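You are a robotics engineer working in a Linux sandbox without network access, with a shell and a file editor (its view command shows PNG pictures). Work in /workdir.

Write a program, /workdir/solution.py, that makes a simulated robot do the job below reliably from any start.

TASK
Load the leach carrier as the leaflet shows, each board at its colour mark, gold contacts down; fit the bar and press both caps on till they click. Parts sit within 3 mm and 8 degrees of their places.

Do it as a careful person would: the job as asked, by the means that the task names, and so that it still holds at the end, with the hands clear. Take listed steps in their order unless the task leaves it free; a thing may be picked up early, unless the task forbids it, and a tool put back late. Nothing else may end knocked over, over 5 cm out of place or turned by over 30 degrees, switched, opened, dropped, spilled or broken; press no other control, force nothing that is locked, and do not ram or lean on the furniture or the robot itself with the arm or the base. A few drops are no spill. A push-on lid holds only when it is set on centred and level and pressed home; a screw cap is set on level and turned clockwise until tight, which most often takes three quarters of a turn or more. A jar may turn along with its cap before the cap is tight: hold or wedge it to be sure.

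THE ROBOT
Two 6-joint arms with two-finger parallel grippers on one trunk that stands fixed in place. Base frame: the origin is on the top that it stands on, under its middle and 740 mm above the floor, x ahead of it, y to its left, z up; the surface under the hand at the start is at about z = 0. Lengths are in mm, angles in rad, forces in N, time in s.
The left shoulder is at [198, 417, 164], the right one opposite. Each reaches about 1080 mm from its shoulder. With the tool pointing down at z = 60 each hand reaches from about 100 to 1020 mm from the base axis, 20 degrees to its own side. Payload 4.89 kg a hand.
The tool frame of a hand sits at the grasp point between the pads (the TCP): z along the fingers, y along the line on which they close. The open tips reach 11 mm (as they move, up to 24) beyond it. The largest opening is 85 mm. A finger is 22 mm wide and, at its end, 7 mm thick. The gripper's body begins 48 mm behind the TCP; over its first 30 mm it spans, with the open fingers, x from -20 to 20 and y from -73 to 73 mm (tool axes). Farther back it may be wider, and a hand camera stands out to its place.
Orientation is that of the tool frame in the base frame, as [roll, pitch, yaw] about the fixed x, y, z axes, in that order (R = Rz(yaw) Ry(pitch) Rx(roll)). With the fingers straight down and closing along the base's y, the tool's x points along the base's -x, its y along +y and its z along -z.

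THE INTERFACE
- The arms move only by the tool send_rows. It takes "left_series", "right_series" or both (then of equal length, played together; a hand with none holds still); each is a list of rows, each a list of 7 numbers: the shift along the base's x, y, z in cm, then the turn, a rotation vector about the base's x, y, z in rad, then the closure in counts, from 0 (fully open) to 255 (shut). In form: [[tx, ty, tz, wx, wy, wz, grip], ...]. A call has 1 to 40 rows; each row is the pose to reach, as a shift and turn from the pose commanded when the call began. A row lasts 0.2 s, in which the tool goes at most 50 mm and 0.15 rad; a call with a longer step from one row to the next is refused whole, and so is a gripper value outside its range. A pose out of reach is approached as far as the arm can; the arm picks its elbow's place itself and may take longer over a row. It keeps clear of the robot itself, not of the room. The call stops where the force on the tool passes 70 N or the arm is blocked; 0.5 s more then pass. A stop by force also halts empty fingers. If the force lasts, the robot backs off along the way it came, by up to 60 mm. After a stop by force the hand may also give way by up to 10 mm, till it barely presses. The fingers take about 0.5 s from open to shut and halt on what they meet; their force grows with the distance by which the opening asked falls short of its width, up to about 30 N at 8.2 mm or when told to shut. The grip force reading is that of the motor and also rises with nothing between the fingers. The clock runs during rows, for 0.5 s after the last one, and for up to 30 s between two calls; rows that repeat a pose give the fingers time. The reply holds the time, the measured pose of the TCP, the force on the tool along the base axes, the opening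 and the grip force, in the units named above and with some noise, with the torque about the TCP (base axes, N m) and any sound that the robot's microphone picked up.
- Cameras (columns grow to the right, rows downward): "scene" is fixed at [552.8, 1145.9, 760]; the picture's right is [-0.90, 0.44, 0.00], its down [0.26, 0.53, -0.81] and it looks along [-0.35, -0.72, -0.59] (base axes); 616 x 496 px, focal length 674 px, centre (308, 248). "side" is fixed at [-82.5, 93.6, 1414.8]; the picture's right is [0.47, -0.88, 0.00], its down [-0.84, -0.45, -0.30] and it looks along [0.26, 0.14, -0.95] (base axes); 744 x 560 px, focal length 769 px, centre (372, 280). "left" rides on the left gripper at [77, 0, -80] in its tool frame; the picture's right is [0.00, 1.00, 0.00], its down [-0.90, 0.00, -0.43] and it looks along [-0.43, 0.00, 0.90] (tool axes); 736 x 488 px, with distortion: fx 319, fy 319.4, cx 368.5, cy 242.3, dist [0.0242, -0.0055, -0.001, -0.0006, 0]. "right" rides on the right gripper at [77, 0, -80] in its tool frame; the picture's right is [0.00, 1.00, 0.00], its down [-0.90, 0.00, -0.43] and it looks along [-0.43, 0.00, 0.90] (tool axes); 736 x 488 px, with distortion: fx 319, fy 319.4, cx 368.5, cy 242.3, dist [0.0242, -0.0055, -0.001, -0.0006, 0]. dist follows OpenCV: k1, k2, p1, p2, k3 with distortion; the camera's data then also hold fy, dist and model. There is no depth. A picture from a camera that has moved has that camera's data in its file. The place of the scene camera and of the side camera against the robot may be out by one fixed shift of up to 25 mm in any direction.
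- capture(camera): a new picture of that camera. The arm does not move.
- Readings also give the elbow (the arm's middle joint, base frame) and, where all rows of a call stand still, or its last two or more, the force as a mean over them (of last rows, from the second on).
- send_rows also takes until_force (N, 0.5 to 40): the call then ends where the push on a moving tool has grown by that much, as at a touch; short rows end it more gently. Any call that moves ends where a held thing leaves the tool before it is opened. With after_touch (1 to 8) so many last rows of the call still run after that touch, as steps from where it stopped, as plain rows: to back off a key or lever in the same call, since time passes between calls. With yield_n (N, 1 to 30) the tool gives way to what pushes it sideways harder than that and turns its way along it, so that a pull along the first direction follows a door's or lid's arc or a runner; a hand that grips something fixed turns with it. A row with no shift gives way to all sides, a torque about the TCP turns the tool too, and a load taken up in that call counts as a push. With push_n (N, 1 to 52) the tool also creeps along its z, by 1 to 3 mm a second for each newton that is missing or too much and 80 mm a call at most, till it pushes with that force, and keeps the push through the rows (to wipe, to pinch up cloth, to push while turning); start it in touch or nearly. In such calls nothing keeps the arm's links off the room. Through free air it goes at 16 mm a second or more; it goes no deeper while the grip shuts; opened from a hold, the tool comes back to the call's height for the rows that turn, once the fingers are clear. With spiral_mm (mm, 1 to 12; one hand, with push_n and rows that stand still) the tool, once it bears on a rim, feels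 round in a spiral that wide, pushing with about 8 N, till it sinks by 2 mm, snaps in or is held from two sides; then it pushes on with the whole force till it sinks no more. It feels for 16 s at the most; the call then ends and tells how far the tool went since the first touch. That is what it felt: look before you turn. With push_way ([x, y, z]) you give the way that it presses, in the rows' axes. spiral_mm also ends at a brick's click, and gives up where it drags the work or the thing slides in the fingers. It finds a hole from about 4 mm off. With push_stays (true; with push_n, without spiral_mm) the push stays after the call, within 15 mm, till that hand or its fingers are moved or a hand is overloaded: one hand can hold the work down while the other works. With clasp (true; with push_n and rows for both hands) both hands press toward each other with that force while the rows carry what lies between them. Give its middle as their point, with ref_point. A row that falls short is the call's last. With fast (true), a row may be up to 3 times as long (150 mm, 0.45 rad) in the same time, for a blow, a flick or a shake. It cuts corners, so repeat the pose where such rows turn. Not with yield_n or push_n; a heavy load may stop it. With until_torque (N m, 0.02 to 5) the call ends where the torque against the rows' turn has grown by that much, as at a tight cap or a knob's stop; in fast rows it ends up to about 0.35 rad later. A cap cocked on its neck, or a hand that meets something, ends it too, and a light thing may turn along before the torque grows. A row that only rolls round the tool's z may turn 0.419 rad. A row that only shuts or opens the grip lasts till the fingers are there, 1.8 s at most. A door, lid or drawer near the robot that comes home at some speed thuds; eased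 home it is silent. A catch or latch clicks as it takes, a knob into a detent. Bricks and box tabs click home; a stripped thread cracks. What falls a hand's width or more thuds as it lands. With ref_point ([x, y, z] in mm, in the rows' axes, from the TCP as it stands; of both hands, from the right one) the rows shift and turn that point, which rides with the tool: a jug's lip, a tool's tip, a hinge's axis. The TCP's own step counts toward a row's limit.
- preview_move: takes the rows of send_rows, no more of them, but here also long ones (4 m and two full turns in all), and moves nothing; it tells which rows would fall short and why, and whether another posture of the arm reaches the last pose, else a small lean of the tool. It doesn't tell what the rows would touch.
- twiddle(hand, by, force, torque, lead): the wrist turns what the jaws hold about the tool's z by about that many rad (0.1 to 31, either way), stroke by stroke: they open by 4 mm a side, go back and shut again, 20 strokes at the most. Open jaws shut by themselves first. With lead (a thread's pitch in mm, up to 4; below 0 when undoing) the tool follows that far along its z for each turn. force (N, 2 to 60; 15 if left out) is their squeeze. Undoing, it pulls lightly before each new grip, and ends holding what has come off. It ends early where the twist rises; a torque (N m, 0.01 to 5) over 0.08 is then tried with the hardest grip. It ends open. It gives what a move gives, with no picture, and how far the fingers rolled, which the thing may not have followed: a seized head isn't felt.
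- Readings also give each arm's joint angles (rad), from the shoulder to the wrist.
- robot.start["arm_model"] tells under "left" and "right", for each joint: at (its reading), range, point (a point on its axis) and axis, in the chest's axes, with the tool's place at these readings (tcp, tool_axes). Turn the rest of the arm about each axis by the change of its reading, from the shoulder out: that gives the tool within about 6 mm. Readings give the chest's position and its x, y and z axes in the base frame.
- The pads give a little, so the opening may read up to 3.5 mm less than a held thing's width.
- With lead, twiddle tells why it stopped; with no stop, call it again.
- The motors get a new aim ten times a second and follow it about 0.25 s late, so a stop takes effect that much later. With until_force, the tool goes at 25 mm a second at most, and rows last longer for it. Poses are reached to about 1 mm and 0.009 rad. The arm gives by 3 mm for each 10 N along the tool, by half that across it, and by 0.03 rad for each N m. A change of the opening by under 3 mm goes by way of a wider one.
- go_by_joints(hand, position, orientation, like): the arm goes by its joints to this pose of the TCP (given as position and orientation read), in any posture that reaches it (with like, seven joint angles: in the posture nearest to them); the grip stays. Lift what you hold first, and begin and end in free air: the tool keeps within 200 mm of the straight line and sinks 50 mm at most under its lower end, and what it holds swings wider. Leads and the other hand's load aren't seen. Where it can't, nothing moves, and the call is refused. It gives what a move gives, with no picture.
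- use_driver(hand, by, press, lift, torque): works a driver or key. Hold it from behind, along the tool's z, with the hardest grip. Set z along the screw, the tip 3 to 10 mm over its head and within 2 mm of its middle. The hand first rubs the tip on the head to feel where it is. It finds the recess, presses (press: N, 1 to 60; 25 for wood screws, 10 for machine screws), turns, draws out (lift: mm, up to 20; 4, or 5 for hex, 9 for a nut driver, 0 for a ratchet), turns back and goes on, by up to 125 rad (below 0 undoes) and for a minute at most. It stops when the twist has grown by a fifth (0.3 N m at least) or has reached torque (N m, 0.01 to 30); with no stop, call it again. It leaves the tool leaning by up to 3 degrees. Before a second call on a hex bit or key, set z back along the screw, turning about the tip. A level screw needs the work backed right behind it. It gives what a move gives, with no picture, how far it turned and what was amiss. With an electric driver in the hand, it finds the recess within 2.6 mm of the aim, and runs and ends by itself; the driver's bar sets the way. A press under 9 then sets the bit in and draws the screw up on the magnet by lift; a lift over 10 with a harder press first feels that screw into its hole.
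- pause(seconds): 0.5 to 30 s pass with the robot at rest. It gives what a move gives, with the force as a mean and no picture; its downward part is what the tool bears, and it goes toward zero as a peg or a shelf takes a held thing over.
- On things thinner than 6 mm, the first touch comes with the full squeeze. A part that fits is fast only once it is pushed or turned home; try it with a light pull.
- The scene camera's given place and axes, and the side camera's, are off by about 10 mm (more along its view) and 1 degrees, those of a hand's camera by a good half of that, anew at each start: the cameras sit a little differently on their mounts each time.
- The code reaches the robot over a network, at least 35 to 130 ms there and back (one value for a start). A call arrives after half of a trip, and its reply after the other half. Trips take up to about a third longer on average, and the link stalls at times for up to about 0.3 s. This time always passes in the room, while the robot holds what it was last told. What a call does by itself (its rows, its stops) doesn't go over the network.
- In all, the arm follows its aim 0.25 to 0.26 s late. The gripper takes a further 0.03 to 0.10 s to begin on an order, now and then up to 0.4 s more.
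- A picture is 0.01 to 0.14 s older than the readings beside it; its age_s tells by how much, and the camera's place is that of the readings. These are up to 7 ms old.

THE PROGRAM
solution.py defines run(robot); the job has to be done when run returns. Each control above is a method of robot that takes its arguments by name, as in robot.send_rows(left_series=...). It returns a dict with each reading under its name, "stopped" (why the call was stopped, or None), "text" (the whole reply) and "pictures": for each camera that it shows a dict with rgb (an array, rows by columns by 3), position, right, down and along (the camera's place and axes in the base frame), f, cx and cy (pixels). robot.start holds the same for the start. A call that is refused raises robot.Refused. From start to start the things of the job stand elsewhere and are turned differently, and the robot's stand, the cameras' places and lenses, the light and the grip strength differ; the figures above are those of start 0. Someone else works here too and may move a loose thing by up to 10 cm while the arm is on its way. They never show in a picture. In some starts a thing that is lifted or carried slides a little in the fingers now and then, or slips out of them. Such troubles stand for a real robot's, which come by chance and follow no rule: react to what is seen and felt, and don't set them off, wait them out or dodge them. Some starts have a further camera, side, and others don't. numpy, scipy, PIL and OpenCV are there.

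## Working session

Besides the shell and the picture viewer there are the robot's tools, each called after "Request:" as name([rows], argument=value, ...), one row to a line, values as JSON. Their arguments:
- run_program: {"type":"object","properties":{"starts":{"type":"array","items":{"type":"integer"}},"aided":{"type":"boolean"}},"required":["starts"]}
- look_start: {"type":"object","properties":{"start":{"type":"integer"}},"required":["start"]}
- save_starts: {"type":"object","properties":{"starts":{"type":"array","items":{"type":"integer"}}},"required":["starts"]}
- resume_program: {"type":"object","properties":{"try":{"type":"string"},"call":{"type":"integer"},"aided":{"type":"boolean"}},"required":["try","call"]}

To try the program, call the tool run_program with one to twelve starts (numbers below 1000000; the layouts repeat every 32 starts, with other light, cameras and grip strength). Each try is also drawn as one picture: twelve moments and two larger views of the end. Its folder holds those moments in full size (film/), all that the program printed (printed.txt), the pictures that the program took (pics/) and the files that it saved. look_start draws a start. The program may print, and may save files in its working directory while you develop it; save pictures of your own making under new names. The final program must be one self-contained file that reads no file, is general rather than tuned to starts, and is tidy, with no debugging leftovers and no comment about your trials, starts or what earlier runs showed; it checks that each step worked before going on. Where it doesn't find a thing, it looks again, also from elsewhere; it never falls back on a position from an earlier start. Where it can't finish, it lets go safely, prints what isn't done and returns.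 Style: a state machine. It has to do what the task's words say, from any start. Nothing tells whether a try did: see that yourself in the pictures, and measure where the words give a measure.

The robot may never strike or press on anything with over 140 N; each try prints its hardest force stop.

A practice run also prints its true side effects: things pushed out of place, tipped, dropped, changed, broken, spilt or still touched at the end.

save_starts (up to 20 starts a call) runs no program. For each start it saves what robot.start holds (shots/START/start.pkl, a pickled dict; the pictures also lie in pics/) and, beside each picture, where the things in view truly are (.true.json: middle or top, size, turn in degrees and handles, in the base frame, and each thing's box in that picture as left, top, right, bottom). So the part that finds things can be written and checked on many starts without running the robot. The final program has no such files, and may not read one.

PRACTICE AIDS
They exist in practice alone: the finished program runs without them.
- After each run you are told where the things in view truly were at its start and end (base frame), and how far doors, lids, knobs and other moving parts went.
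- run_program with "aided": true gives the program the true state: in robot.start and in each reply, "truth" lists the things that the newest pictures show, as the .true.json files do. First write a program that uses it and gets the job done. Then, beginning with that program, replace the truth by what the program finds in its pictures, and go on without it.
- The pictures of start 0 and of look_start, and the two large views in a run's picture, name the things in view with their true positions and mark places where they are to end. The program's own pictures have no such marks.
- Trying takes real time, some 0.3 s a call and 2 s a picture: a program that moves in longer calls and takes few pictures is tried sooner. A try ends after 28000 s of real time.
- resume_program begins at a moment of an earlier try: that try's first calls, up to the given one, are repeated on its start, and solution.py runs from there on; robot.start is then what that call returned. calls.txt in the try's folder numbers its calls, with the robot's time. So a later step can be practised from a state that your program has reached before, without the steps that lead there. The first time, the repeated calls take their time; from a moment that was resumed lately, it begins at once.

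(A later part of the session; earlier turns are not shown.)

```bash
cd /workdir; sed -n 312,500p src/p6_job.py
```

```text
        """Pinches the part that stands at this frame, with its top at this z, and notes how it is held."""
        depth = top - apply(grasp, FINGERTIPS)[2]
        self.hand.pinch(frame @ grasp, gap, -(depth + 5.0) * frame[:3, 2], thickness, (1.5, 0.7, 2.0))
        along, _, height = apply(inverse(self.hand.tool @ inverse(grasp)), frame[:3, 3])
        self.held = inverse(grasp) @ pose(along, 0.0, height)

    def pick_board(self):
        hand, source, grasp = self.hand, self.transfer.source, self.transfer.grasp
        hand.travel(raised(source.frame @ grasp, HOVER), LOOKING_GAP)
        view = hand.look()
        board = standing_board(view, source)
        if board is None or not rack_matches(view, source.tray):
            before = source.frame
            self.relocate(source.tray)
            if distance(before[:3, 3], source.frame[:3, 3]) > 3.0 or self.visits[State.PICK_BOARD] == 1:
                return State.CHOOSE_BOARD
            if board is None:
                self.vacate(source)
                return State.CHOOSE_BOARD
            self.use(hand).travel(view.tool, LOOKING_GAP)
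        self.take(board, grasp, PICK_GAP, FACE_PINCH)
        self.stray = self.vacate(source)
        hand.rise()
        return State.INSERT_BOARD

    def backdrops(self):
        """Tool poses from which the held board's end stands out against a plain strip of the carrier."""
        carrier, target = self.carrier, self.transfer.target
        taken = [berth.x for berth in carrier.berths if berth.filled]
        strips = [*(carrier.slot_xs[1:] - CARRIER_PITCH / 2), -120.0, 120.0]
        for x in sorted(strips, key=lambda x: abs(x - target.x) + 300 * any(abs(x - t) < 15 for t in taken)):
            board = shifted(target.frame, (x - target.x) * carrier.frame[:3, 0] + (0, 0, HOVER))
            eye = apply(inverse(board), self.hand.eye_at(board @ inverse(self.held)))
            yield board @ pose(y=0.4 * eye[1]) @ inverse(self.held)

    def insert_board(self):
        hand, target, shifts = self.use(self.holder), self.transfer.target, []
        for tool in itertools.islice((tool for tool in self.backdrops() if hand.try_travel(tool)), 4):
            view = hand.look()
            if not self.sight_carrier(view):
                return State.INSERT_BOARD
            shift = held_board_shift(view, view.tool @ self.held, target.length)
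            trace_log("end shift", shift and round(shift, 1))  #DBG
            if shift is not None:
                if abs(shift) < 3.5 or any(abs(shift - other) < 1.5 for other in shifts):
                    self.held = self.held @ pose(shift)
                    break
                shifts.append(shift)
        seat, foot = target.frame @ inverse(self.held), apply(self.held, (0, 0, -BOARD_HEIGHT))
        entry = (TRAY_TOP + 1.5 if target.colour == "yellow" else STOP_TOP + 2.0) - SLOT_FLOOR
        hand.travel(raised(seat, HOVER))
        for height, step, room in ((18.0, 4.0, (1.0, 1.0, 2.5)), (entry, 2.0, (0.3, 0.9, 0.9))):
            if hand.feel_down(seat[2, 3] + height + 1.0, 3.0, step):
                break
            hand.settle(raised(seat, height), foot, room)
        if hand.tool[2, 3] > seat[2, 3] + 18.0:
            raise Trouble("something is in the way of a board")
        if not carrier_in_place(hand.look(), self.carrier, 2.5) and self.visits[State.INSERT_BOARD] < 4:
            raise Trouble("the carrier has moved")
        hand.set_gap(RELEASE_GAP)
        self.stray.frame = target.frame
        return State.CHECK_BOARD

    def board_height(self, along):
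        """How far the board's top edge stands above its seat, felt that far along from the grasp."""
        target = self.transfer.target
        height = self.hand.touch(target.frame @ pose(along) @ self.transfer.grasp, BOARD_TOP)
        if height is None or not -2.5 < height < 10.5:
            raise Trouble("a board is not in its slot")
        return height

    def check_board(self):
        self.height = self.board_height(0.0)
        if self.height > 0.9:
            return State.RESEAT_BOARD if self.visits[State.RESEAT_BOARD] < 3 else State.FIND_STRAY
        self.fill(self.transfer.target, self.stray)
        self.note_progress()
        self.hand.rise()
        return State.CHOOSE_BOARD

    def reseat_board(self):
        """Draws a board that rests on a stop toward its lower end."""
        hand, target, grasp = self.hand, self.transfer.target, self.transfer.grasp
        along = -np.sign(grasp[0, 3] or 1.0) * min(30.0, 0.25 * target.length)
        slope = (self.board_height(along) - self.height) / along
        hand.move(raised(hand.tool, 10.0))
        tool = target.frame @ grasp
        tool = raised(tool, BOARD_TOP + self.height - 8.5 - apply(tool, FINGERTIPS)[2])
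        hand.pinch(tool, 12.0, (0.0, 0.0, -18.0), FACE_PINCH)
        hand.feel(-np.sign(slope) * 9.0 * target.frame[:3, 0] + (0, 0, 0.5), 2.5, 0.7)
        hand.set_gap(RELEASE_GAP)
        return State.CHECK_BOARD

    # States: a board that has fallen

    def find_stray(self):
        stray = self.stray
        places = [stray.centre, self.transfer.source.frame[:3, 3], self.transfer.target.frame[:3, 3]]
        frame = self.search(stray.frame, places, lambda views, place: locate_board(views, stray.colour, self.trays, place, 110.0))
        if frame is None:
            raise Trouble(f"a {stray.colour} board is nowhere to be seen")
        stray.frame = turned_like(frame, stray.frame)
        return self.next_for_stray()

    def next_for_stray(self):
        """The state that suits the way in which the stray board stands or lies."""
        stray, trays = self.stray, self.trays
        berth = berth_under(stray, trays)
        if berth and not berth.tray.is_carrier:
            self.fill(berth, stray)
            return State.CHOOSE_BOARD
        if berth and self.visits[State.RESEAT_BOARD] < 3 and self.visits[State.CHECK_BOARD] < 5:
            self.transfer = self.plan(berth, [berth], board_grasps(berth.length))
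            self.hand.travel(raised(berth.frame @ self.transfer.grasp, HOVER), 0.0)
            return State.CHECK_BOARD
        if prop_of(stray, trays):
            return State.RIGHT_STRAY
        if stray_grasps(stray, trays)[1]:
            return State.PINCH_STRAY
        lying = lying_frame(stray, trays)
        patient = self.visits[State.LIFT_STRAY] < 2 + self.visits[State.DRAG_STRAY]
        return State.LIFT_STRAY if lying is not None and patient and self.edge_grasps(lying) else State.DRAG_STRAY

    def edge_grasps(self, lying):
        """The edge grasps on the stray board, if it lay at this frame, that are easy for some hand."""
        return [tool for tool in edge_grasps(lying, self.stray.length, self.trays)
                if min(hand.effort(tool) for hand in self.hands) < EASY]

    def pinch_stray(self):
        """Takes a board that still stands, more or less."""
        stray = self.stray
        gap, grasps = stray_grasps(stray, self.trays)
        self.transfer = self.plan(stray, self.gaps(stray.colour), grasps)
        hand, grasp = self.hand, self.transfer.grasp
        hand.travel(stray.frame @ pose(z=HOVER) @ grasp, LOOKING_GAP)
        board = standing_board(hand.look(), stray)
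        self.take(stray.frame if board is None else board, grasp, gap, FACE_PINCH)
        hand.rise()
        return State.INSERT_BOARD

    def right_stray(self):
        """Borrows the board on which the stray leans, pushes the stray upright with it and puts it back."""
        stray, prop = self.stray, prop_of(self.stray, self.trays)
        along, across, _ = apply(inverse(prop.frame), stray.centre)
        along = np.clip(along, 12 - prop.length / 2, prop.length / 2 - 12)
        tools = [prop.frame @ pose(along + offset, yaw=yaw) @ tool_pose(0.0, 0.0, tip_reach(0.0) - PROP_DEPTH)
                 for offset in (0.0, 30.0, -30.0) for yaw in (0.0, np.pi) if abs(along + offset) < prop.length / 2 - 11]
        tool = self.easiest([tool for tool in tools if not prop.tray.is_carrier or clears_posts(tool, prop.tray)],
                            cost=lambda tool: distance(tool[:3, 3], stray.centre) / 10)
        hand, grasp = self.hand, inverse(prop.frame) @ tool
        hand.travel(raised(tool, HOVER), LOOKING_GAP)
        board = standing_board(hand.look(), prop)
        self.take(prop.frame if board is None else board, grasp, 14.0, FACE_PINCH)
        self.stray = self.vacate(prop)
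        gripped = hand.tool
        clear = raised(gripped, TRAY_TOP + 2.0 - SLOT_FLOOR)
        hand.move(clear)
        hand.feel(np.sign(across) * (prop.tray.pitch - 2.0) * prop.frame[:3, 1] + (0, 0, 14.0), 3.0)
        hand.move(raised(clear, 14.0))
        hand.settle(clear, apply(self.held, (0, 0, -BOARD_HEIGHT)), (0.4, 0.9, 0.9))
        hand.feel_down(gripped[2, 3] + 1.0, 2.0)
        hand.set_gap(RELEASE_GAP)
        height = hand.touch(gripped, BOARD_TOP)
        if height is not None and abs(height) < (0.9 if prop.tray.is_carrier else 4.0):
            self.fill(prop, self.stray)
        hand.rise()
        return State.CHOOSE_BOARD

    def clear_share(self, points):
        """The share of these points that lies on a tray, on the stray board or on the bare bench."""
        own = np.abs(apply(inverse(self.stray.frame), points)[:, 0]) < self.stray.length / 2 + 5
        own &= np.linalg.norm(np.cross(points - self.stray.centre, self.stray.frame[:3, 0]), axis=1) < 22
        return np.mean(own | (ground_level(points, self.trays) > 0) | (self.ground.pick(self.ground.bareness(), points) > 0))

    def drag_stray(self):
        """Draws a fallen board to where it lies flat and free, with the fingertips pressed on it."""
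        stray, trays = self.stray, self.trays
        lying = lying_frame(stray, trays)
        shifts = drags(lying, stray.length, trays, self.edge_grasps, self.clear_share) if lying is not None else []
        shifts = shifts[:3] + slides(stray)
        shift = shifts[(self.visits[State.DRAG_STRAY] - 1) // 2 % len(shifts)]
        tool, hand = self.approach_stray(pressing_tools(stray, trays), 0.0), self.hand
        trace_log("DRAG", np.round(shift))  #DBG
        if not hand.feel_down(tool[2, 3] - 12.0, 3.0, 3.0):
            raise Trouble("the fingertips missed a fallen board")
        hand.wipe(shift, 4.0)
        stray.frame = shifted(stray.frame, shift)
        hand.rise()
        return State.FIND_STRAY
```

```bash
cd /workdir; cat src/p1_geometry.py; cat src/p5_grasps.py
```

```text
"""Loads the leach carrier: dividers, boards, clamp bar and caps, in the leaflet's order.

Everything is found with the two hand cameras, which are first calibrated on the carrier.
Lengths are in mm and angles in rad; a pose is a 4 x 4 matrix in the base frame.
"""
import itertools
from collections import Counter
from dataclasses import dataclass, field
from enum import Enum, auto

import cv2
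import numpy as np
from scipy.optimize import least_squares
from scipy.spatial.transform import Rotation

# The carrier and the racks are trays with like slots. A tray's x runs across its slots and its y
# along them; the carrier's x points to its red end.
TRAY_TOP = 17.0
TRAY_HALF_WIDTH = 74.9
SLOT_HALF_MOUTH = 3.35
STOP_TOP = 14.0
SLOT_FLOOR = 8.0
CARRIER_PITCH = 20.0
CARRIER_HALF_LENGTH = 141.0
RACK_PITCH = 22.0
POST_X = 128.0
POST_SHOULDER = 39.0
PIN_TOP = 58.0

# A board's frame lies in the middle of its top edge, with x along it and y toward its chips.
BOARD_HEIGHT = 30.0
CONTACTS_HEIGHT = 4.0
BOARD_TOP = SLOT_FLOOR + BOARD_HEIGHT
BOARD_LENGTH = {"yellow": 140.0, "green": 133.35, "blue": 67.6, "red": 133.35}
HALF_SLOT_Y = 35.9
LOADING_ORDER = ("yellow", "green", "blue", "red")
SLOT_COLOURS = 3 * ["green"] + ["yellow"] + 3 * ["blue"] + ["yellow"] + 3 * ["red"]

BAR_HALF_LENGTH = 142.5
BAR_HALF_WIDTH = 15.0
BAR_THICKNESS = 8.0
BAR_HOLE_RADIUS = 4.8
HANDLE_TOP = 48.0
HANDLE_WIDTH = 14.0
# The plate, the handle and its legs, each as its middle and its half size in the bar's frame.
BAR_BLOCKS = np.array([((0, 0, 4), (142.5, 15, 4)), ((0, 0, 42), (55, 7, 6)), ((-49, 0, 22), (6, 7, 14)), ((49, 0, 22), (6, 7, 14))])
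CAP_RADIUS = 11.0
CAP_HEIGHT = 16.0

# The robot.
ARM_BASE = {"left": np.array([60.0, 420.0]), "right": np.array([60.0, -420.0])}
MAST = np.array([0.0, 0.0])
SHOULDER_HEIGHT = 164.0
WRIST_OFFSET = 127.0
WRIST_LENGTH = 242.0
CAMERA_LEAN = 0.445
FULL_GAP = 85.0
BENCH_GREY = np.array([108.0, 111.0, 115.0])
BENCH_MIDDLE = np.array([270.0, 130.0, 0.0])
WORK_AREA = ((20.0, 620.0), (-400.0, 660.0))
CAP_AREA = ((-20.0, 720.0), (-460.0, 720.0))


class Trouble(Exception):
    """A step did not work out."""


def pose(x=0.0, y=0.0, z=0.0, yaw=0.0, pitch=0.0, roll=0.0):
    result = np.eye(4)
    result[:3, :3] = Rotation.from_euler("xyz", [roll, pitch, yaw]).as_matrix()
    result[:3, 3] = x, y, z
    return result


def twist(vector):
    """The pose for a rotation vector followed by a shift."""
    result = np.eye(4)
    result[:3, :3] = Rotation.from_rotvec(vector[:3]).as_matrix()
    result[:3, 3] = vector[3:]
    return result


def shifted(frame, shift):
    result = frame.copy()
    result[:3, 3] += shift
    return result


def raised(frame, height):
    return shifted(frame, (0.0, 0.0, height))


def inverse(frame):
    return np.linalg.inv(frame)


def apply(frame, points):
    return np.asarray(points, float) @ frame[:3, :3].T + frame[:3, 3]


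def turn_between(start, end):
    return Rotation.from_matrix(end[:3, :3] @ start[:3, :3].T).as_rotvec()


def heading(frame):
    """The yaw of a frame, read from its y axis."""
    return np.arctan2(-frame[0, 1], frame[1, 1])


def wrap(angle):
    return (angle + np.pi) % (2 * np.pi) - np.pi


def distance(a, b):
    return float(np.linalg.norm(np.asarray(a)[:2] - np.asarray(b)[:2]))


def lattice(xs, ys, zs):
    """All points with these coordinates, as an n x 3 array."""
    return np.stack(np.meshgrid(xs, ys, zs, indexing="ij"), -1).reshape(-1, 3).astype(float)


def circle(count):
    angles = np.arange(count) * 2 * np.pi / count
    return np.stack([np.cos(angles), np.sin(angles), np.zeros(count)], 1)


FINGERS_DOWN = pose(yaw=np.pi, roll=np.pi)
HALF_TURN = pose(yaw=np.pi)
CAMERA_ON_TOOL = pose(77.0, 0.0, -80.0, pitch=-CAMERA_LEAN) @ pose(yaw=np.pi / 2)


def tool_pose(x, y, z, yaw=0.0, pitch=0.0):
    """A tool pointing down, its camera behind it as seen along yaw."""
    return pose(x, y, z, yaw, pitch) @ FINGERS_DOWN


def tip_reach(gap):
    """How far the fingertips stand beyond the TCP at this opening."""
    return 24.0 - 13.0 * (max(gap, 0.0) / FULL_GAP) ** 2.5


FINGERTIPS = (0.0, 0.0, tip_reach(0.0))


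def lowest_tip(tool):
    """The level of the lowest corner of the shut fingertips."""
    return apply(tool, np.add(FINGERTIPS, [(-11, 0, 0), (11, 0, 0)]))[:, 2].min()


@dataclass(eq=False)
class Berth:
    """The room for one board in a tray."""
    tray: "Tray"
    x: float
    y: float
    colour: str
    chips: int = 1
    filled: bool = False

    @property
    def length(self):
        return BOARD_LENGTH[self.colour]

    @property
    def frame(self):
        return self.tray.frame @ pose(self.x, self.y, BOARD_TOP, -self.chips * np.pi / 2)


@dataclass(eq=False)
class Stray:
    """A board that is in no berth, at the frame where it was last known to be."""
    colour: str
    frame: np.ndarray

    @property
    def length(self):
        return BOARD_LENGTH[self.colour]

    @property
    def centre(self):
        return apply(self.frame, (0.0, 0.0, -BOARD_HEIGHT / 2))


@dataclass(eq=False)
class Tray:
    frame: np.ndarray
    slots: int
    is_carrier: bool = False
    berths: list = field(default_factory=list)
    bar_fitted: bool = False

    @property
    def pitch(self):
        return CARRIER_PITCH if self.is_carrier else RACK_PITCH

    @property
    def slot_xs(self):
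        return (np.arange(self.slots) - (self.slots - 1) / 2) * self.pitch

    @property
    def half_length(self):
        return CARRIER_HALF_LENGTH if self.is_carrier else self.slots * RACK_PITCH / 2

    @property
    def centre(self):
        return self.frame[:3, 3]

    def covers(self, points, margin=0.0):
        local = np.abs(apply(inverse(self.frame), points))
        return (local[..., 0] < self.half_length + margin) & (local[..., 1] < TRAY_HALF_WIDTH + margin)

    def blocks(self, lean=0.0):
        """What stands on the tray, as boxes (lowest corner, highest corner) in its frame."""
        boxes = [((b.x - 2 - lean, b.y - b.length / 2 - 1, TRAY_TOP), (b.x + 2 + lean, b.y + b.length / 2 + 1, BOARD_TOP))
                 for b in self.berths if b.filled]
        if self.is_carrier:
            boxes += [((x - 12, -12, TRAY_TOP), (x + 12, 12, PIN_TOP + 6)) for x in (-POST_X, POST_X)]
        if self.bar_fitted:
            boxes += [((-145, -17, POST_SHOULDER), (145, 17, POST_SHOULDER + BAR_THICKNESS)),
                      ((-57, -8, POST_SHOULDER), (57, 8, POST_SHOULDER + HANDLE_TOP))]
        return boxes

    def in_sight(self, eye, points):
        """Which points nothing on the tray hides from the eye, all in the tray's frame."""
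        clear = np.ones(len(points), bool)
        rays = eye - points
        rays[np.abs(rays) < 1e-6] = 1e-6
        for low, high in self.blocks(lean=2.0):
            a, b = (np.array(low) - points) / rays, (np.array(high) - points) / rays
            enter, leave = np.minimum(a, b).max(1), np.maximum(a, b).min(1)
            clear &= (enter > leave) | (leave <= 0)
        return clear

    def hides(self, eye, point):
        return not self.in_sight(apply(inverse(self.frame), eye), apply(inverse(self.frame), [point]))[0]


def ground_level(points, trays):
    return TRAY_TOP * np.any([tray.covers(points) for tray in trays], 0)


def highest_support(points, trays):
    """The highest level that something near each point offers to a thing that lies across the trays."""
    level = ground_level(points, trays)
    for tray in trays:
        local = apply(inverse(tray.frame), points)[..., None, :2]
        boxes = np.reshape(tray.blocks(), (-1, 2, 3))
        near = np.all((local > boxes[:, 0, :2] - 10) & (local < boxes[:, 1, :2] + 10), -1)
        level = np.maximum(level, np.max(near * boxes[:, 1, 2], -1, initial=0.0))
    return level


def obstructed(points, trays):
    """Whether any of these points lies in the bench, in a tray or in what stands on one."""
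    for tray in trays:
        local = apply(inverse(tray.frame), points)
        if any(np.all((local > low) & (local < high), 1).any() for low, high in tray.blocks()):
            return True
    return bool(np.any(points[:, 2] < ground_level(points, trays)))


def fingers_fit(tool, gap, trays):
    """Whether there is room for both fingers at this opening."""
    points = [lattice(np.linspace(-11, 11, 8), side * (gap / 2 + np.linspace(0, min(7 + 1.2 * up, 10 + 0.45 * up), 9)),
                      [tip_reach(gap) - up]) for side in (-1, 1) for up in (1, 4, 8, 14, 20, 30, 42)]
    return not obstructed(apply(tool, np.concatenate(points)), trays)


def berths_of(tray, x, colour):
    ys = (-HALF_SLOT_Y, HALF_SLOT_Y) if colour == "blue" else (0.0,)
    return [Berth(tray, x, y, colour) for y in ys]


def new_carrier(frame):
    carrier = Tray(frame, len(SLOT_COLOURS), is_carrier=True)
    for x, colour in zip(carrier.slot_xs, SLOT_COLOURS):
        carrier.berths += berths_of(carrier, x, colour)
    return carrier


# ---------------------------------------------------------------------------------------------
# Choosing grasps

GRIP_DEPTH = 16.0
PICK_GAP = 6.5
RELEASE_GAP = 5.7
LOOKING_GAP = 30.0
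EDGE_GAP = 40.0
EDGE_LEAN = 0.5
BAR_GAP = 28.0
CAP_GAP = 34.0
CAP_LEANS = (0.0, 0.3, -0.3, 0.55)
PROP_DEPTH = 3.5
HOVER = 60.0
HANDS_APART = 36.0
FACE_PINCH = (0.8, 4.5)
PLATE_PINCH = (BAR_THICKNESS - 3.0, BAR_THICKNESS + 2.0)
HANDLE_PINCH = (HANDLE_WIDTH - 3.5, HANDLE_WIDTH + 2.0)
HANDOVER_SPOTS = ((330.0, 20.0, 135.0), (290.0, 120.0, 135.0), (370.0, -60.0, 135.0))
BAR_GRASP = tool_pose(0.0, 0.0, HANDLE_TOP - 18.0 + tip_reach(HANDLE_WIDTH))
PLATE_GRASPS = [pose(x, yaw=yaw) @ tool_pose(0.0, 0.0, tip_reach(BAR_THICKNESS) - 16.0) for x in (-26.0, 26.0) for yaw in (0.0, np.pi)]
TURNING_X = 370.0
ON_PIN = 7.5
PIN_OVALS = ((1.2, 1.2), (2.2, 2.2), (3.3, 1.0), (3.3, 3.3), (4.5, 1.5), (6.0, 1.5), (7.5, 1.5))
FINGER_PRINTS = lattice([-11, 0, 11], [-36, -25, 25, 36], [20])
GRIPPER_OUTLINE = np.r_[lattice([-12, 0, 12], [-45, -35, -25, 25, 35, 45], [0]), lattice([60, 80, 100], [-25, 0, 25], [0])]


@dataclass
class Transfer:
    """One board's way to a berth. grasp is the tool's pose in the board's frame."""
    hand: Hand
    source: Berth | Stray
    target: Berth
    grasp: np.ndarray


def board_grasps(length, depth=GRIP_DEPTH):
    """Tool poses that pinch a board's faces from its top edge, in its frame, each with a cost."""
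    offsets = (0.0, 20.0) if length < 100 else (0.0, 33.0, 48.0, -12.0)
    return [(abs(offset) / 50 + 6 * abs(tilt),
             pose(yaw=yaw) @ tool_pose(-offset, 0.0, -depth, 0.0, tilt) @ pose(z=-tip_reach(0.0)))
            for yaw, offset, tilt in itertools.product((0.0, np.pi), offsets, (0.0, 0.2, -0.2, 0.35, -0.35))]


def stray_grasps(stray, trays):
    """An opening, and the grasps by the faces for which a stray board has room at that opening."""
    for depth, gap in ((GRIP_DEPTH, 14.0), (GRIP_DEPTH, PICK_GAP), (10.0, 14.0), (9.0, 8.0), (6.0, 8.0)):
        grasps = [(cost, grasp) for cost, grasp in board_grasps(stray.length, depth)
                  if stray.frame[2, 2] > 0.7 and fingers_fit(stray.frame @ grasp, gap, trays)]
        if grasps:
            break
    return gap, grasps


def clears_posts(tool, carrier):
    fingers = apply(inverse(carrier.frame) @ tool, [(0, 0, 10), (0, 0, -10)])
    return np.all((np.abs(fingers[:, 0]) < 90) | (np.abs(fingers[:, 1]) > 27))


def rank_transfers(hand, source, targets, grasps):
    """The hand's ways to bring this board to one of these berths, the easiest first, with their costs."""
    ranked = []
    for cost, grasp in grasps:
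        effort = hand.effort(source.frame @ grasp)
        for target in targets:
            efforts = effort, hand.effort(target.frame @ grasp)
            if max(efforts) < TOO_STRAINED and clears_posts(target.frame @ grasp, target.tray):
                ranked.append((cost + sum(efforts), Transfer(hand, source, target, grasp)))
    return sorted(ranked, key=lambda entry: entry[0])


def berth_under(stray, trays):
    """The free berth of its own colour in which a stray board stands, or None."""
    for berth in (b for tray in trays for b in tray.berths if not b.filled and b.colour == stray.colour):
        local = inverse(berth.frame) @ stray.frame
        if np.all(np.abs(local[:3, 3]) < (7.0, 4.2, 6.5)) and local[2, 2] > 0.96 and abs(local[1, 0]) < 0.06:
            return berth
    return None


def prop_of(stray, trays):
    """The berth of the board against whose face a stray board leans, or None."""
    props = []
    for berth in (b for tray in trays for b in tray.berths if b.filled):
        local = inverse(berth.frame) @ stray.frame
        along, across, height = np.abs(local[0, 3]), np.abs(local[1, 3]), local[2, 3]
        if along < 45 and across < 8 and -12.5 < height < 1 and local[2, 2] < 0.87 and abs(local[1, 0]) < 0.15:
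            props.append((along, berth))
    return min(props, key=lambda entry: entry[0])[1] if props else None


def lying_frame(stray, trays):
    """The level frame under the middle of a stray board that lies flat, x along the board; or None."""
    x, y, z = stray.centre
    level = BOARD_TOP if z > BOARD_TOP - 4 else float(ground_level(stray.centre, trays))
    if abs(stray.frame[2, 2]) > 0.33 or abs(stray.frame[2, 0]) > 0.1 or z > level + 7:
        return None
    return pose(x, y, level, np.arctan2(stray.frame[1, 0], stray.frame[0, 0]))


def edge_grasps(lying, length, trays):
    """Tool poses that have room to pinch a lying board's long edges, the camera over its longer part.
    The tool leans, as only the corners of the fingertips catch so thin an edge."""
    offsets = (length / 2 - 16,) if length < 100 else (10.0, 30.0, length / 2 - 16)
    tools = [lying @ pose(yaw=yaw) @ tool_pose(offset, 0.0, 11 * np.sin(EDGE_LEAN), 0.0, EDGE_LEAN) @ pose(z=-tip_reach(EDGE_GAP))
             for offset in offsets for yaw in (0.0, np.pi)]
    return [tool for tool in tools if fingers_fit(tool, EDGE_GAP, trays)]


def drags(lying, length, trays, grasps, clear):
    """Shifts that draw a lying board to where its edges can be pinched, the best first. grasps gives the
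    tool poses for that, and clear tells which share of some points is known to be free of other things."""
    outline = lattice(np.linspace(4 - length / 2, length / 2 - 4, 40), np.linspace(-9, 9, 7), [1.0])
    options = []
    for way, reach in itertools.product(circle(4), (15.0, 25.0, 35.0, 45.0, 60.0, 80.0, 100.0)):
        steps = [lying @ pose(*share * reach * way) for share in np.linspace(0.2, 1, 9)]
        supported = ground_level(apply(steps[-1], 4 * way), trays) == ground_level(lying[:3, 3], trays)
        if supported and not any(obstructed(apply(step, outline), trays) for step in steps):
            for tool in grasps(steps[-1]):
                room = clear(np.r_[apply(steps[-1], outline[::7]), apply(tool, FINGER_PRINTS)])
                options.append((reach + 250 * (1 - room), steps[-1][:3, 3] - lying[:3, 3]))
    return [shift for _, shift in sorted(options, key=lambda entry: entry[0])]


def slides(stray):
    """Shifts that may bring a board that is propped up to lie flat: down its slope, or along its length."""
    along, normal = stray.frame[:3, 0] * (1, 1, 0), stray.frame[:3, 1] * np.sign(stray.frame[2, 1])
    return [25.0 * unit(normal * (1, 1, 0)), 40.0 * along, -40.0 * along]


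def pressing_tools(stray, trays):
    """Tool poses with room to put the shut fingertips on a fallen board's upper face."""
    yaw = np.arctan2(stray.frame[1, 0], stray.frame[0, 0])
    spots = apply(stray.frame, lattice(stray.length * np.array([0, 0.2, -0.2]), [0.0], [-15.0, -10.0, -20.0, -5.0, -25.0]))
    tools = [tool_pose(*spot + FINGERTIPS, yaw + turn) for spot in spots for turn in (0.0, np.pi)]
    return [tool for tool in tools if fingers_fit(raised(tool, 3.0), 0.0, trays)] or tools[:2]


def plate_edge(bar):
    """Where a bar that lies on its side has its plate's upper edge: a frame like a board's, in the bar's frame."""
    side = np.sign(bar[2, 1])
    return pose(0.0, side * BAR_HALF_WIDTH, BAR_THICKNESS / 2, roll=-side * np.pi / 2)


def handover_frames(giver, held):
    """Frames for a part that is held from its side, tipped so that its top faces the other hand."""
    for spot, yaw, turn, roll in itertools.product(HANDOVER_SPOTS, (0.0, np.pi), (0.0, 0.5, -0.5), (1, -1)):
        frame = pose(*spot, yaw + turn, roll=roll * np.pi / 4)
        pointing = (frame @ inverse(held))[:3, 2]
        if pointing[2] < 0 and pointing[1] * giver.handedness < 0:
            yield frame


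def cap_grasps(foot, lean, yaw=0.0):
    """Tool poses that lean this much and hold an upright cap with its foot at this point."""
    tips = foot + (0, 0, 3.0 + 11.0 * abs(np.sin(lean)))
    return [tool_pose(*tips, yaw + k * np.pi / 6, lean) @ pose(z=-tip_reach(2 * CAP_RADIUS)) for k in range(12)]
```

```bash
cd /workdir; cat src/p2_vision.py
```

```text
# ---------------------------------------------------------------------------------------------
# Cameras and edge fitting

class View:
    """A picture from a hand camera. mount is the camera's measured error against the place that it reports."""

    def __init__(self, picture, tool, gap, mount=None, gains=1.0):
        self.lens, self.tool, self.gap = picture, tool, gap
        self.rgb = np.asarray(picture["rgb"], np.float32) * gains
        self.grey = self.rgb[..., :2].mean(2)
        self.reported = pose(*picture["position"])
        self.reported[:3, :3] = Rotation.from_matrix(np.stack([picture[k] for k in ("right", "down", "along")], 1)).as_matrix()
        self.margin = 10.0 if mount is None else 3.0
        self.remount(np.zeros(6) if mount is None else mount)

    def remount(self, mount):
        self.frame = self.reported @ twist(mount)
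        self.eye = self.frame[:3, 3]

    def project(self, points):
        local = (np.asarray(points, float) - self.eye) @ self.frame[:3, :3]
        depth = np.maximum(local[..., 2], 1e-3)
        x, y = np.clip(local[..., 0] / depth, -2, 2), np.clip(local[..., 1] / depth, -2, 2)
        k1, k2, p1, p2, k3 = self.lens.get("dist", np.zeros(5))
        r2 = x * x + y * y
        gain = 1 + r2 * (k1 + r2 * (k2 + r2 * k3))
        x, y = x * gain + 2 * p1 * x * y + p2 * (r2 + 2 * x * x), y * gain + p1 * (r2 + 2 * y * y) + 2 * p2 * x * y
        return np.stack([self.lens["cx"] + self.lens["f"] * x,
                         self.lens["cy"] + self.lens.get("fy", self.lens["f"]) * y], -1)

    def shows(self, points, border=6.0):
        """Which points fall within the picture and are not behind the gripper."""
        to_tool = inverse(self.tool)
        eye, local = apply(to_tool, self.eye), apply(to_tool, points)
        tip, half, m = tip_reach(self.gap), self.gap / 2, self.margin
        pixels, size = self.project(points), np.array(self.grey.shape[::-1])
        seen = np.all((pixels > border) & (pixels < size - 1 - border), -1)
        for x in (13.0, 0.0, -13.0):
            share = (eye[0] - x) / np.maximum(eye[0] - local[..., 0], 1e-3)
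            y = np.abs(eye[1] + share * (local[..., 1] - eye[1]))
            z = eye[2] + share * (local[..., 2] - eye[2])
            finger = (z < tip + m) & (y > half - m) & (y < half + 14 + m)
            linkage = (z < tip - 34 + m) & (y < half + 55 + m) & (y > half - 25 - m)
            seen &= (share > 1) | ~(finger | linkage | (z < -44 + m))
        return seen

    def sample(self, points, image=None):
        return read_pixels(self.rgb if image is None else image, self.project(points))


def read_pixels(image, pixels):
    """The image's values at an array of pixel places (n x 2 or n x m x 2)."""
    grid = pixels.astype(np.float32).reshape(pixels.shape[0], -1, 2)
    values = cv2.remap(image, grid, None, cv2.INTER_CUBIC, borderMode=cv2.BORDER_REPLICATE)
    return values.reshape(pixels.shape[:-1] + image.shape[2:])


def unit(vectors):
    return vectors / np.maximum(np.linalg.norm(vectors, axis=-1, keepdims=True), 1e-9)


def colour_masks(rgb, least_saturation=0.42):
    """For each colour of the job, which of these values have it."""
    hsv = cv2.cvtColor(np.clip(rgb, 0, 255).astype(np.float32).reshape(-1, 1, 3), cv2.COLOR_RGB2HSV)
    hue, saturation, value = (hsv[..., k].reshape(rgb.shape[:-1]) for k in range(3))
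    vivid = (saturation > least_saturation) & (saturation * value > np.minimum(14, 50 * least_saturation))
    return {"yellow": vivid & (hue > 34) & (hue < 62) & (saturation > 0.55),
            "green": vivid & (hue > 85) & (hue < 175),
            "blue": vivid & (hue > 210) & (hue < 265),
            "red": vivid & ((hue > 340) | (hue < 22)) & (saturation > 0.27),
            "orange": vivid & (hue > 6) & (hue < 32) & (saturation > 0.55)}


@dataclass
class Edges:
    """Points on a thing's level edges, with normals toward the brighter side and a kind each."""
    points: np.ndarray
    normals: np.ndarray
    kinds: np.ndarray

    @staticmethod
    def join(parts):
        """parts holds (points, normal or normals, kind)."""
        return Edges(np.concatenate([p for p, _, _ in parts]),
                     np.concatenate([np.broadcast_to(np.asarray(n, float), p.shape) for p, n, _ in parts]),
                     np.concatenate([np.full(len(p), kind) for p, _, kind in parts]))

    def __getitem__(self, chosen):
        return Edges(self.points[chosen], self.normals[chosen], self.kinds[chosen])


class Trace:
    """Where a view shows the edges that lie within reach (mm) of their expected places."""

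    def __init__(self, view, frame, edges, reach):
        self.view = view
        edges = edges[view.shows(apply(frame, edges.points))]
        self.expected = edges.kinds
        self.edges, self.pixels, self.across, self.scale = edges, np.zeros((0, 2)), np.zeros((0, 2)), np.zeros(0)
        if len(edges.kinds):
            self._search(frame, reach)

    def _search(self, frame, reach):
        view, edges = self.view, self.edges
        pixels = view.project(apply(frame, edges.points))
        along = unit(view.project(apply(frame, edges.points + np.cross(edges.normals, (0, 0, 1.0)))) - pixels)
        across = along[:, ::-1] * (-1, 1)
        scale = np.sum(across * (view.project(apply(frame, edges.points + edges.normals)) - pixels), 1)
        across, scale = across * np.sign(scale)[:, None], np.abs(scale)
        limit = np.clip(reach * scale, 2.0, 45.0)
        offsets = np.arange(-limit.max() - 1, limit.max() + 1.01, 0.25)
        lines = pixels[:, None] + offsets[None, :, None] * across[:, None]
        profile = np.mean([read_pixels(view.grey, lines + k * along[:, None]) for k in (-1.2, 0, 1.2)], 0)
        slope, offsets = profile[:, 6:] - profile[:, :-6], offsets[3:-3]
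        inner = np.where(np.abs(offsets[1:-1]) <= limit[:, None], slope[:, 1:-1], 0)
        peaks = (inner >= slope[:, :-2]) & (inner > slope[:, 2:]) & (inner > 0.3 * inner.max(1, keepdims=True))
        # A slot's mouth is the outermost of the steps that lead down into the slot.
        outermost = peaks.shape[1] - np.argmax(peaks[:, ::-1], 1)
        best = np.where(edges.kinds == "slot", outermost, np.argmax(inner * peaks, 1) + 1)
        rows = np.arange(len(best))
        a, b, c = slope[rows, best - 1], slope[rows, best], slope[rows, best + 1]
        offset = offsets[best] + 0.25 * np.clip((a - c) / np.minimum(2 * (a - 2 * b + c), -1e-6), -1, 1)
        found = peaks.any(1) & (b > 2.0 + 0.035 * np.abs(profile).max(1))
        self.edges, self.across, self.scale = edges[found], across[found], scale[found]
        self.pixels = (pixels + offset[:, None] * across)[found]

    def errors(self, frame):
        """How far (mm) each found edge lies from where this frame puts it."""
        return np.sum((self.view.project(apply(frame, self.edges.points)) - self.pixels) * self.across, 1) / self.scale

    def support(self, frame, kind, tolerance=0.8):
        """The number of points of this kind that agree with the frame, and their share."""
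        agree = np.abs(self.errors(frame)) < np.maximum(tolerance, 0.8 / self.scale)
        count = int(np.sum(agree & (self.edges.kinds == kind)))
        return count, count / max(np.sum(self.expected == kind), 1)


def slid(frame, step):
    """The frame moved within its own xy plane; the turn is given as mm at 100 mm."""
    return frame @ pose(step[0], step[1], 0.0, step[2] / 100)


def fit_flat(trace, frame, softness):
    """The frame, slid and turned to match the trace best."""
    def errors(step):
        return np.r_[trace.errors(slid(frame, step)), 0.02 * step]
    return slid(frame, least_squares(errors, np.zeros(3), loss="cauchy", f_scale=softness).x)


def fit_mount(traces, frame, mount, softness):
    """The flat frame and the camera's mounting error that match the traces best."""
    def errors(x):
        for trace in traces:
            trace.view.remount(x[3:] * scales)
        return np.concatenate([t.errors(slid(frame, x[:3])) for t in traces] + [0.02 * x[3:]])
    scales = np.array([0.002, 0.002, 0.002, 1.0, 1.0, 1.0])
    best = least_squares(errors, np.r_[np.zeros(3), mount / scales], loss="cauchy", f_scale=softness).x
    errors(best)
    return slid(frame, best[:3]), best[3:] * scales


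class TopView:
    """A view redrawn as seen from above on the level z: rows run along x and columns along y."""

    def __init__(self, view, z, area=WORK_AREA, step=2.0):
        xs, ys = np.arange(*area[0], step), np.arange(*area[1], step)
        self.step, self.eye = step, view.eye
        self.points = lattice(xs, ys, [z]).reshape(len(xs), len(ys), 3)
        self.valid = view.shows(self.points, 2.0)
        for spot, radius in ((ARM_BASE["left"], 85), (ARM_BASE["right"], 85), (MAST, 55)):
            self.valid &= ~self.near(spot, radius)
        pixels_per_step = step * view.lens["f"] / (view.eye[2] - z)
        smooth = cv2.GaussianBlur(view.rgb, (0, 0), max(0.4 * pixels_per_step, 0.3))
        self.rgb = np.clip(view.sample(self.points, smooth), 0, 255)

    def near(self, point, radius):
        return np.linalg.norm(self.points[..., :2] - point[:2], axis=-1) < radius

    def against_bench(self, level):
        """The logarithm of a level against that of the bench, which fills much of any view."""
        level = np.log(level + 10)
        return level - (np.median(level[self.valid]) if self.valid.any() else 0.0)

    def warmth(self, closed=True):
        """How far the colour leans from the bench's toward the carrier's cream, even in the boards' shade."""
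        warmth = np.clip((self.against_bench(self.rgb[..., :2].max(2)) - self.against_bench(self.rgb[..., 2])) / 0.12, 0, 1)
        return cv2.morphologyEx(warmth * self.valid, cv2.MORPH_CLOSE, np.ones((5, 5))) if closed else warmth

    def darkness(self):
        return np.clip(-self.against_bench(self.rgb.min(2)) / 0.9, 0, 1)

    def bareness(self):
        """Where the view shows nothing but the grey bench."""
        level = self.rgb.max(2)
        return self.valid & (np.abs(self.against_bench(level) + 0.1) < 0.45) & (np.ptp(self.rgb, axis=2) < 4 + 0.2 * level)

    def places(self, points):
        """The rows and columns, with their fractions, in which points on any level appear."""
        corner = self.points[0, 0]
        spread = (self.eye[2] - corner[2]) / (self.eye[2] - points[..., 2:])
        return (self.eye[:2] + (points[..., :2] - self.eye[:2]) * spread - corner[:2]) / self.step

    def cells(self, points):
        cells = np.clip(np.round(self.places(points)), 0, np.subtract(self.valid.shape, 1)).astype(np.int32)
        return cells[..., 0], cells[..., 1]

    def pick(self, layer, points):
        """The layer's values at these points, zero outside the view."""
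        cells = (np.asarray(points)[:, 1::-1] - self.points[0, 0, 1::-1]) / self.step
        return cv2.remap(layer.astype(np.float32), cells[None].astype(np.float32), None, cv2.INTER_NEAREST)[0]

    def best_box(self, contrast, half_size, allowed):
        """The box around an allowed middle in which contrast stands out most on all sides: (score, frame)."""
        side = int(np.hypot(*self.valid.shape))
        length, width = (int(round(2 * h / self.step)) for h in half_size)
        rim = int(round(12 / self.step))
        layers = np.dstack([self.valid, contrast * self.valid, allowed]).astype(np.float32)

        def attempt(angle):
            warp = cv2.getRotationMatrix2D((self.valid.shape[1] / 2, self.valid.shape[0] / 2), np.degrees(angle), 1)
            warp[:, 2] += (side - np.array(self.valid.shape[::-1])) / 2
            turned = cv2.warpAffine(layers, warp, (side, side))
            body = cv2.blur(turned[..., :2], (width, length))
            inside = body[..., 1] / np.maximum(body[..., 0], 1e-3)
            flanks = []
            for axis, size, span in ((0, (width, rim), length), (1, (rim, length), width)):
                strip = cv2.blur(turned[..., :2], size)
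                level = np.where(strip[..., 0] > 0.15, strip[..., 1] / np.maximum(strip[..., 0], 1e-3), np.nan)
                for sign in (-1, 1):
                    flanks.append(np.nan_to_num(inside - np.roll(level, sign * (span + rim + 2) // 2, axis), nan=0.2))
            score = np.min(flanks, 0) + np.mean(flanks, 0)
            score[(body[..., 0] < 0.6) | (turned[..., 2] < 0.5)] = -9
            _, value, _, spot = cv2.minMaxLoc(score)
            column, row = cv2.invertAffineTransform(warp) @ (spot[0] - 0.5 * (1 - width % 2),
                                                             spot[1] - 0.5 * (1 - length % 2), 1)
            x, y = self.points[0, 0, :2] + self.step * np.array([row, column])
            return value, angle, pose(x, y, 0.0, -angle)

        rough = max((attempt(a) for a in np.radians(np.arange(0, 180, 6))), key=lambda r: r[0])
        score, _, frame = max((attempt(rough[1] + a) for a in np.radians([-3, -1.5, 0, 1.5, 3])), key=lambda r: r[0])
        return score, frame


def around(point, radius):
    return (point[0] - radius, point[0] + radius), (point[1] - radius, point[1] + radius)


# ---------------------------------------------------------------------------------------------
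# The carrier

def carrier_edges(carrier, frame, view, with_slots):
    """The edges of the carrier that the view can show if the carrier lies at this frame."""
    xs, ys = np.arange(-136.0, 137.0, 4.0), np.arange(-68.0, 69.0, 4.0)
    eye, parts = apply(inverse(frame), view.eye), []
    for s in (-1, 1):
        # The ends are bevelled: a steep view shows the bevel's foot, a flat one its top.
        steep = CARRIER_HALF_LENGTH - s * eye[0] < 0.6 * (eye[2] - TRAY_TOP)
        x, z = (CARRIER_HALF_LENGTH + 1.5, TRAY_TOP - 2.5) if steep else (CARRIER_HALF_LENGTH, TRAY_TOP)
        parts.append((lattice([s * x], ys, [z]), (-s, 0, 0), "red end" if s > 0 else "green end"))
        parts.append((lattice(xs, [s * TRAY_HALF_WIDTH], [TRAY_TOP]), (0, -s, 0), "rail"))
        if with_slots:
            mouths = lattice(carrier.slot_xs + s * SLOT_HALF_MOUTH, np.linspace(-62, 62, 16), [TRAY_TOP])
            parts.append((mouths, (s, 0, 0), "slot"))
    edges = Edges.join(parts)
    return edges[carrier.in_sight(eye, edges.points)]


def carrier_is_confirmed(trace, frame):
    """Whether enough edges are in view and all kinds agree with the frame, which a shift by a slot would not."""
    counts = {}
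    for kind, least, tolerance in (("rail", 0.7, 0.8), ("red end", 0.4, 1.2), ("green end", 0.4, 1.2), ("slot", 0.55, 0.8)):
        counts[kind], share = trace.support(frame, kind, tolerance)
        if share < least and np.sum(trace.expected == kind) >= 10:
            return False
    return counts["rail"] >= 8 and (counts["slot"] >= 30 or counts["red end"] + counts["green end"] >= 12)


def fit_carrier(view, carrier, guess, reach=6.0):
    """The carrier's exact frame near the guess, or None if the view doesn't show it there."""
    frame = guess
    for span, with_slots, softness in ((reach, False, 1.5), (reach / 2, False, 0.7), (2.5, True, 0.5), (1.5, True, 0.25)):
        trace = Trace(view, frame, carrier_edges(carrier, frame, view, with_slots), span)
        frame = fit_flat(trace, frame, softness)
    trace_log("fit", np.round(frame[:2, 3], 2), round(np.degrees(heading(frame)), 2), [(k, n, round(s, 2)) for k in ("rail", "red end", "green end", "slot") for n, s in [trace.support(frame, k)]])  #DBG
    near = distance(frame[:3, 3], guess[:3, 3]) < reach + 4
    return frame if near and carrier_is_confirmed(trace, frame) else None


def carrier_in_place(view, carrier, reach):
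    """Whether the carrier's long sides are still within reach of where they were, as far as the view can tell."""
    trace = Trace(view, carrier.frame, carrier_edges(carrier, carrier.frame, view, False), reach)
    if np.sum(trace.expected == "rail") < 8:
        return True
    trace_log("in place", trace.support(fit_flat(trace, carrier.frame, 1.0), "rail", 1.0), np.sum(trace.expected == "rail"))  #DBG
    return trace.support(fit_flat(trace, carrier.frame, 1.0), "rail", 1.0)[1] > 0.5


def turned_like(frame, other):
    """The frame, turned by half a turn if that brings it nearer to the other."""
    return frame if frame[:3, 0] @ other[:3, 0] >= 0 else frame @ HALF_TURN


def spot_carrier(view, carrier, point, radius):
    """A rough frame for the carrier, its middle within radius of the point; or None."""
    top = TopView(view, TRAY_TOP, around(point, radius + 180), 3.0)
    score, frame = top.best_box(top.warmth(), (CARRIER_HALF_LENGTH, TRAY_HALF_WIDTH), top.near(point, radius))
    trace_log("spot", round(score, 2), np.round(frame[:2, 3], 1), round(np.degrees(heading(frame)), 1))  #DBG
    return turned_like(frame, carrier.frame) if score > 0.4 else None


def mark_evidence(view, carrier):
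    """Above zero if the marks on a side face show red toward the carrier's x, below zero if green."""
    eye = apply(inverse(carrier.frame), view.eye)
    if abs(eye[1]) < TRAY_HALF_WIDTH + 0.1 * eye[2]:
        return 0.0
    evidence = 0.0
    for x, colour in zip(carrier.slot_xs, SLOT_COLOURS):
        points = apply(carrier.frame, lattice(x + np.arange(-5.0, 6.0), [np.sign(eye[1]) * TRAY_HALF_WIDTH],
                                              np.arange(4.0, 14.0)))
        if colour in ("red", "green") and view.shows(points).all():
            masks = colour_masks(view.sample(points))
            evidence += np.sign(x) * (masks["red"].mean() - masks["green"].mean())
    return evidence


def calibrate_camera(views, carrier):
    """The camera's mounting error and the carrier's frame from several views of it, or None."""
    def refine(group, frame, mount, stages):
        for span, with_slots, softness in stages:
            traces = [Trace(view, frame, carrier_edges(carrier, frame, view, with_slots), span) for view in group]
            frame, mount = fit_mount(traces, frame, mount, softness)
        return [trace for trace in traces if carrier_is_confirmed(trace, frame)], frame, mount

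    close = [(5, False, 1.0), (2.5, True, 0.5), (1.5, True, 0.3)]
    found = []
    for view in views:
        rough = spot_carrier(view, carrier, carrier.centre, 45)
        if rough is not None:
            found += refine([view], rough, np.zeros(6), [(15, False, 2.5)] + close)[0]
    if not found:
        return None
    frame, mount = carrier.frame, np.zeros(6)
    for softness in (20.0, 3.0, 0.5):
        frame, mount = fit_mount(found, frame, mount, softness)
    for view in views:
        view.remount(mount)
    confirmed, frame, mount = refine(views, frame, mount, [(8, False, 1.0)] + close)
    trace_log("calibrated", len(found), len(confirmed), np.round(mount, 4).tolist(), np.round(frame[:2, 3], 2), round(np.degrees(heading(frame)), 2), [round(np.median(np.abs(t.errors(frame))), 2) for t in confirmed])  #DBG
    return (mount, frame) if len(confirmed) >= 3 else None


def white_balance(views, carrier):
    """Gains for the three channels that give the bench round the carrier its usual grey."""
    ring = apply(carrier.frame, lattice(np.arange(-200.0, 201, 8), np.arange(-140.0, 141, 8), [0.0]))
    ring = ring[~carrier.covers(ring, 15.0)]
    values = np.concatenate([view.sample(ring[view.shows(ring)]) for view in views])
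    return (BENCH_GREY / np.median(values, 0)).astype(np.float32)
```

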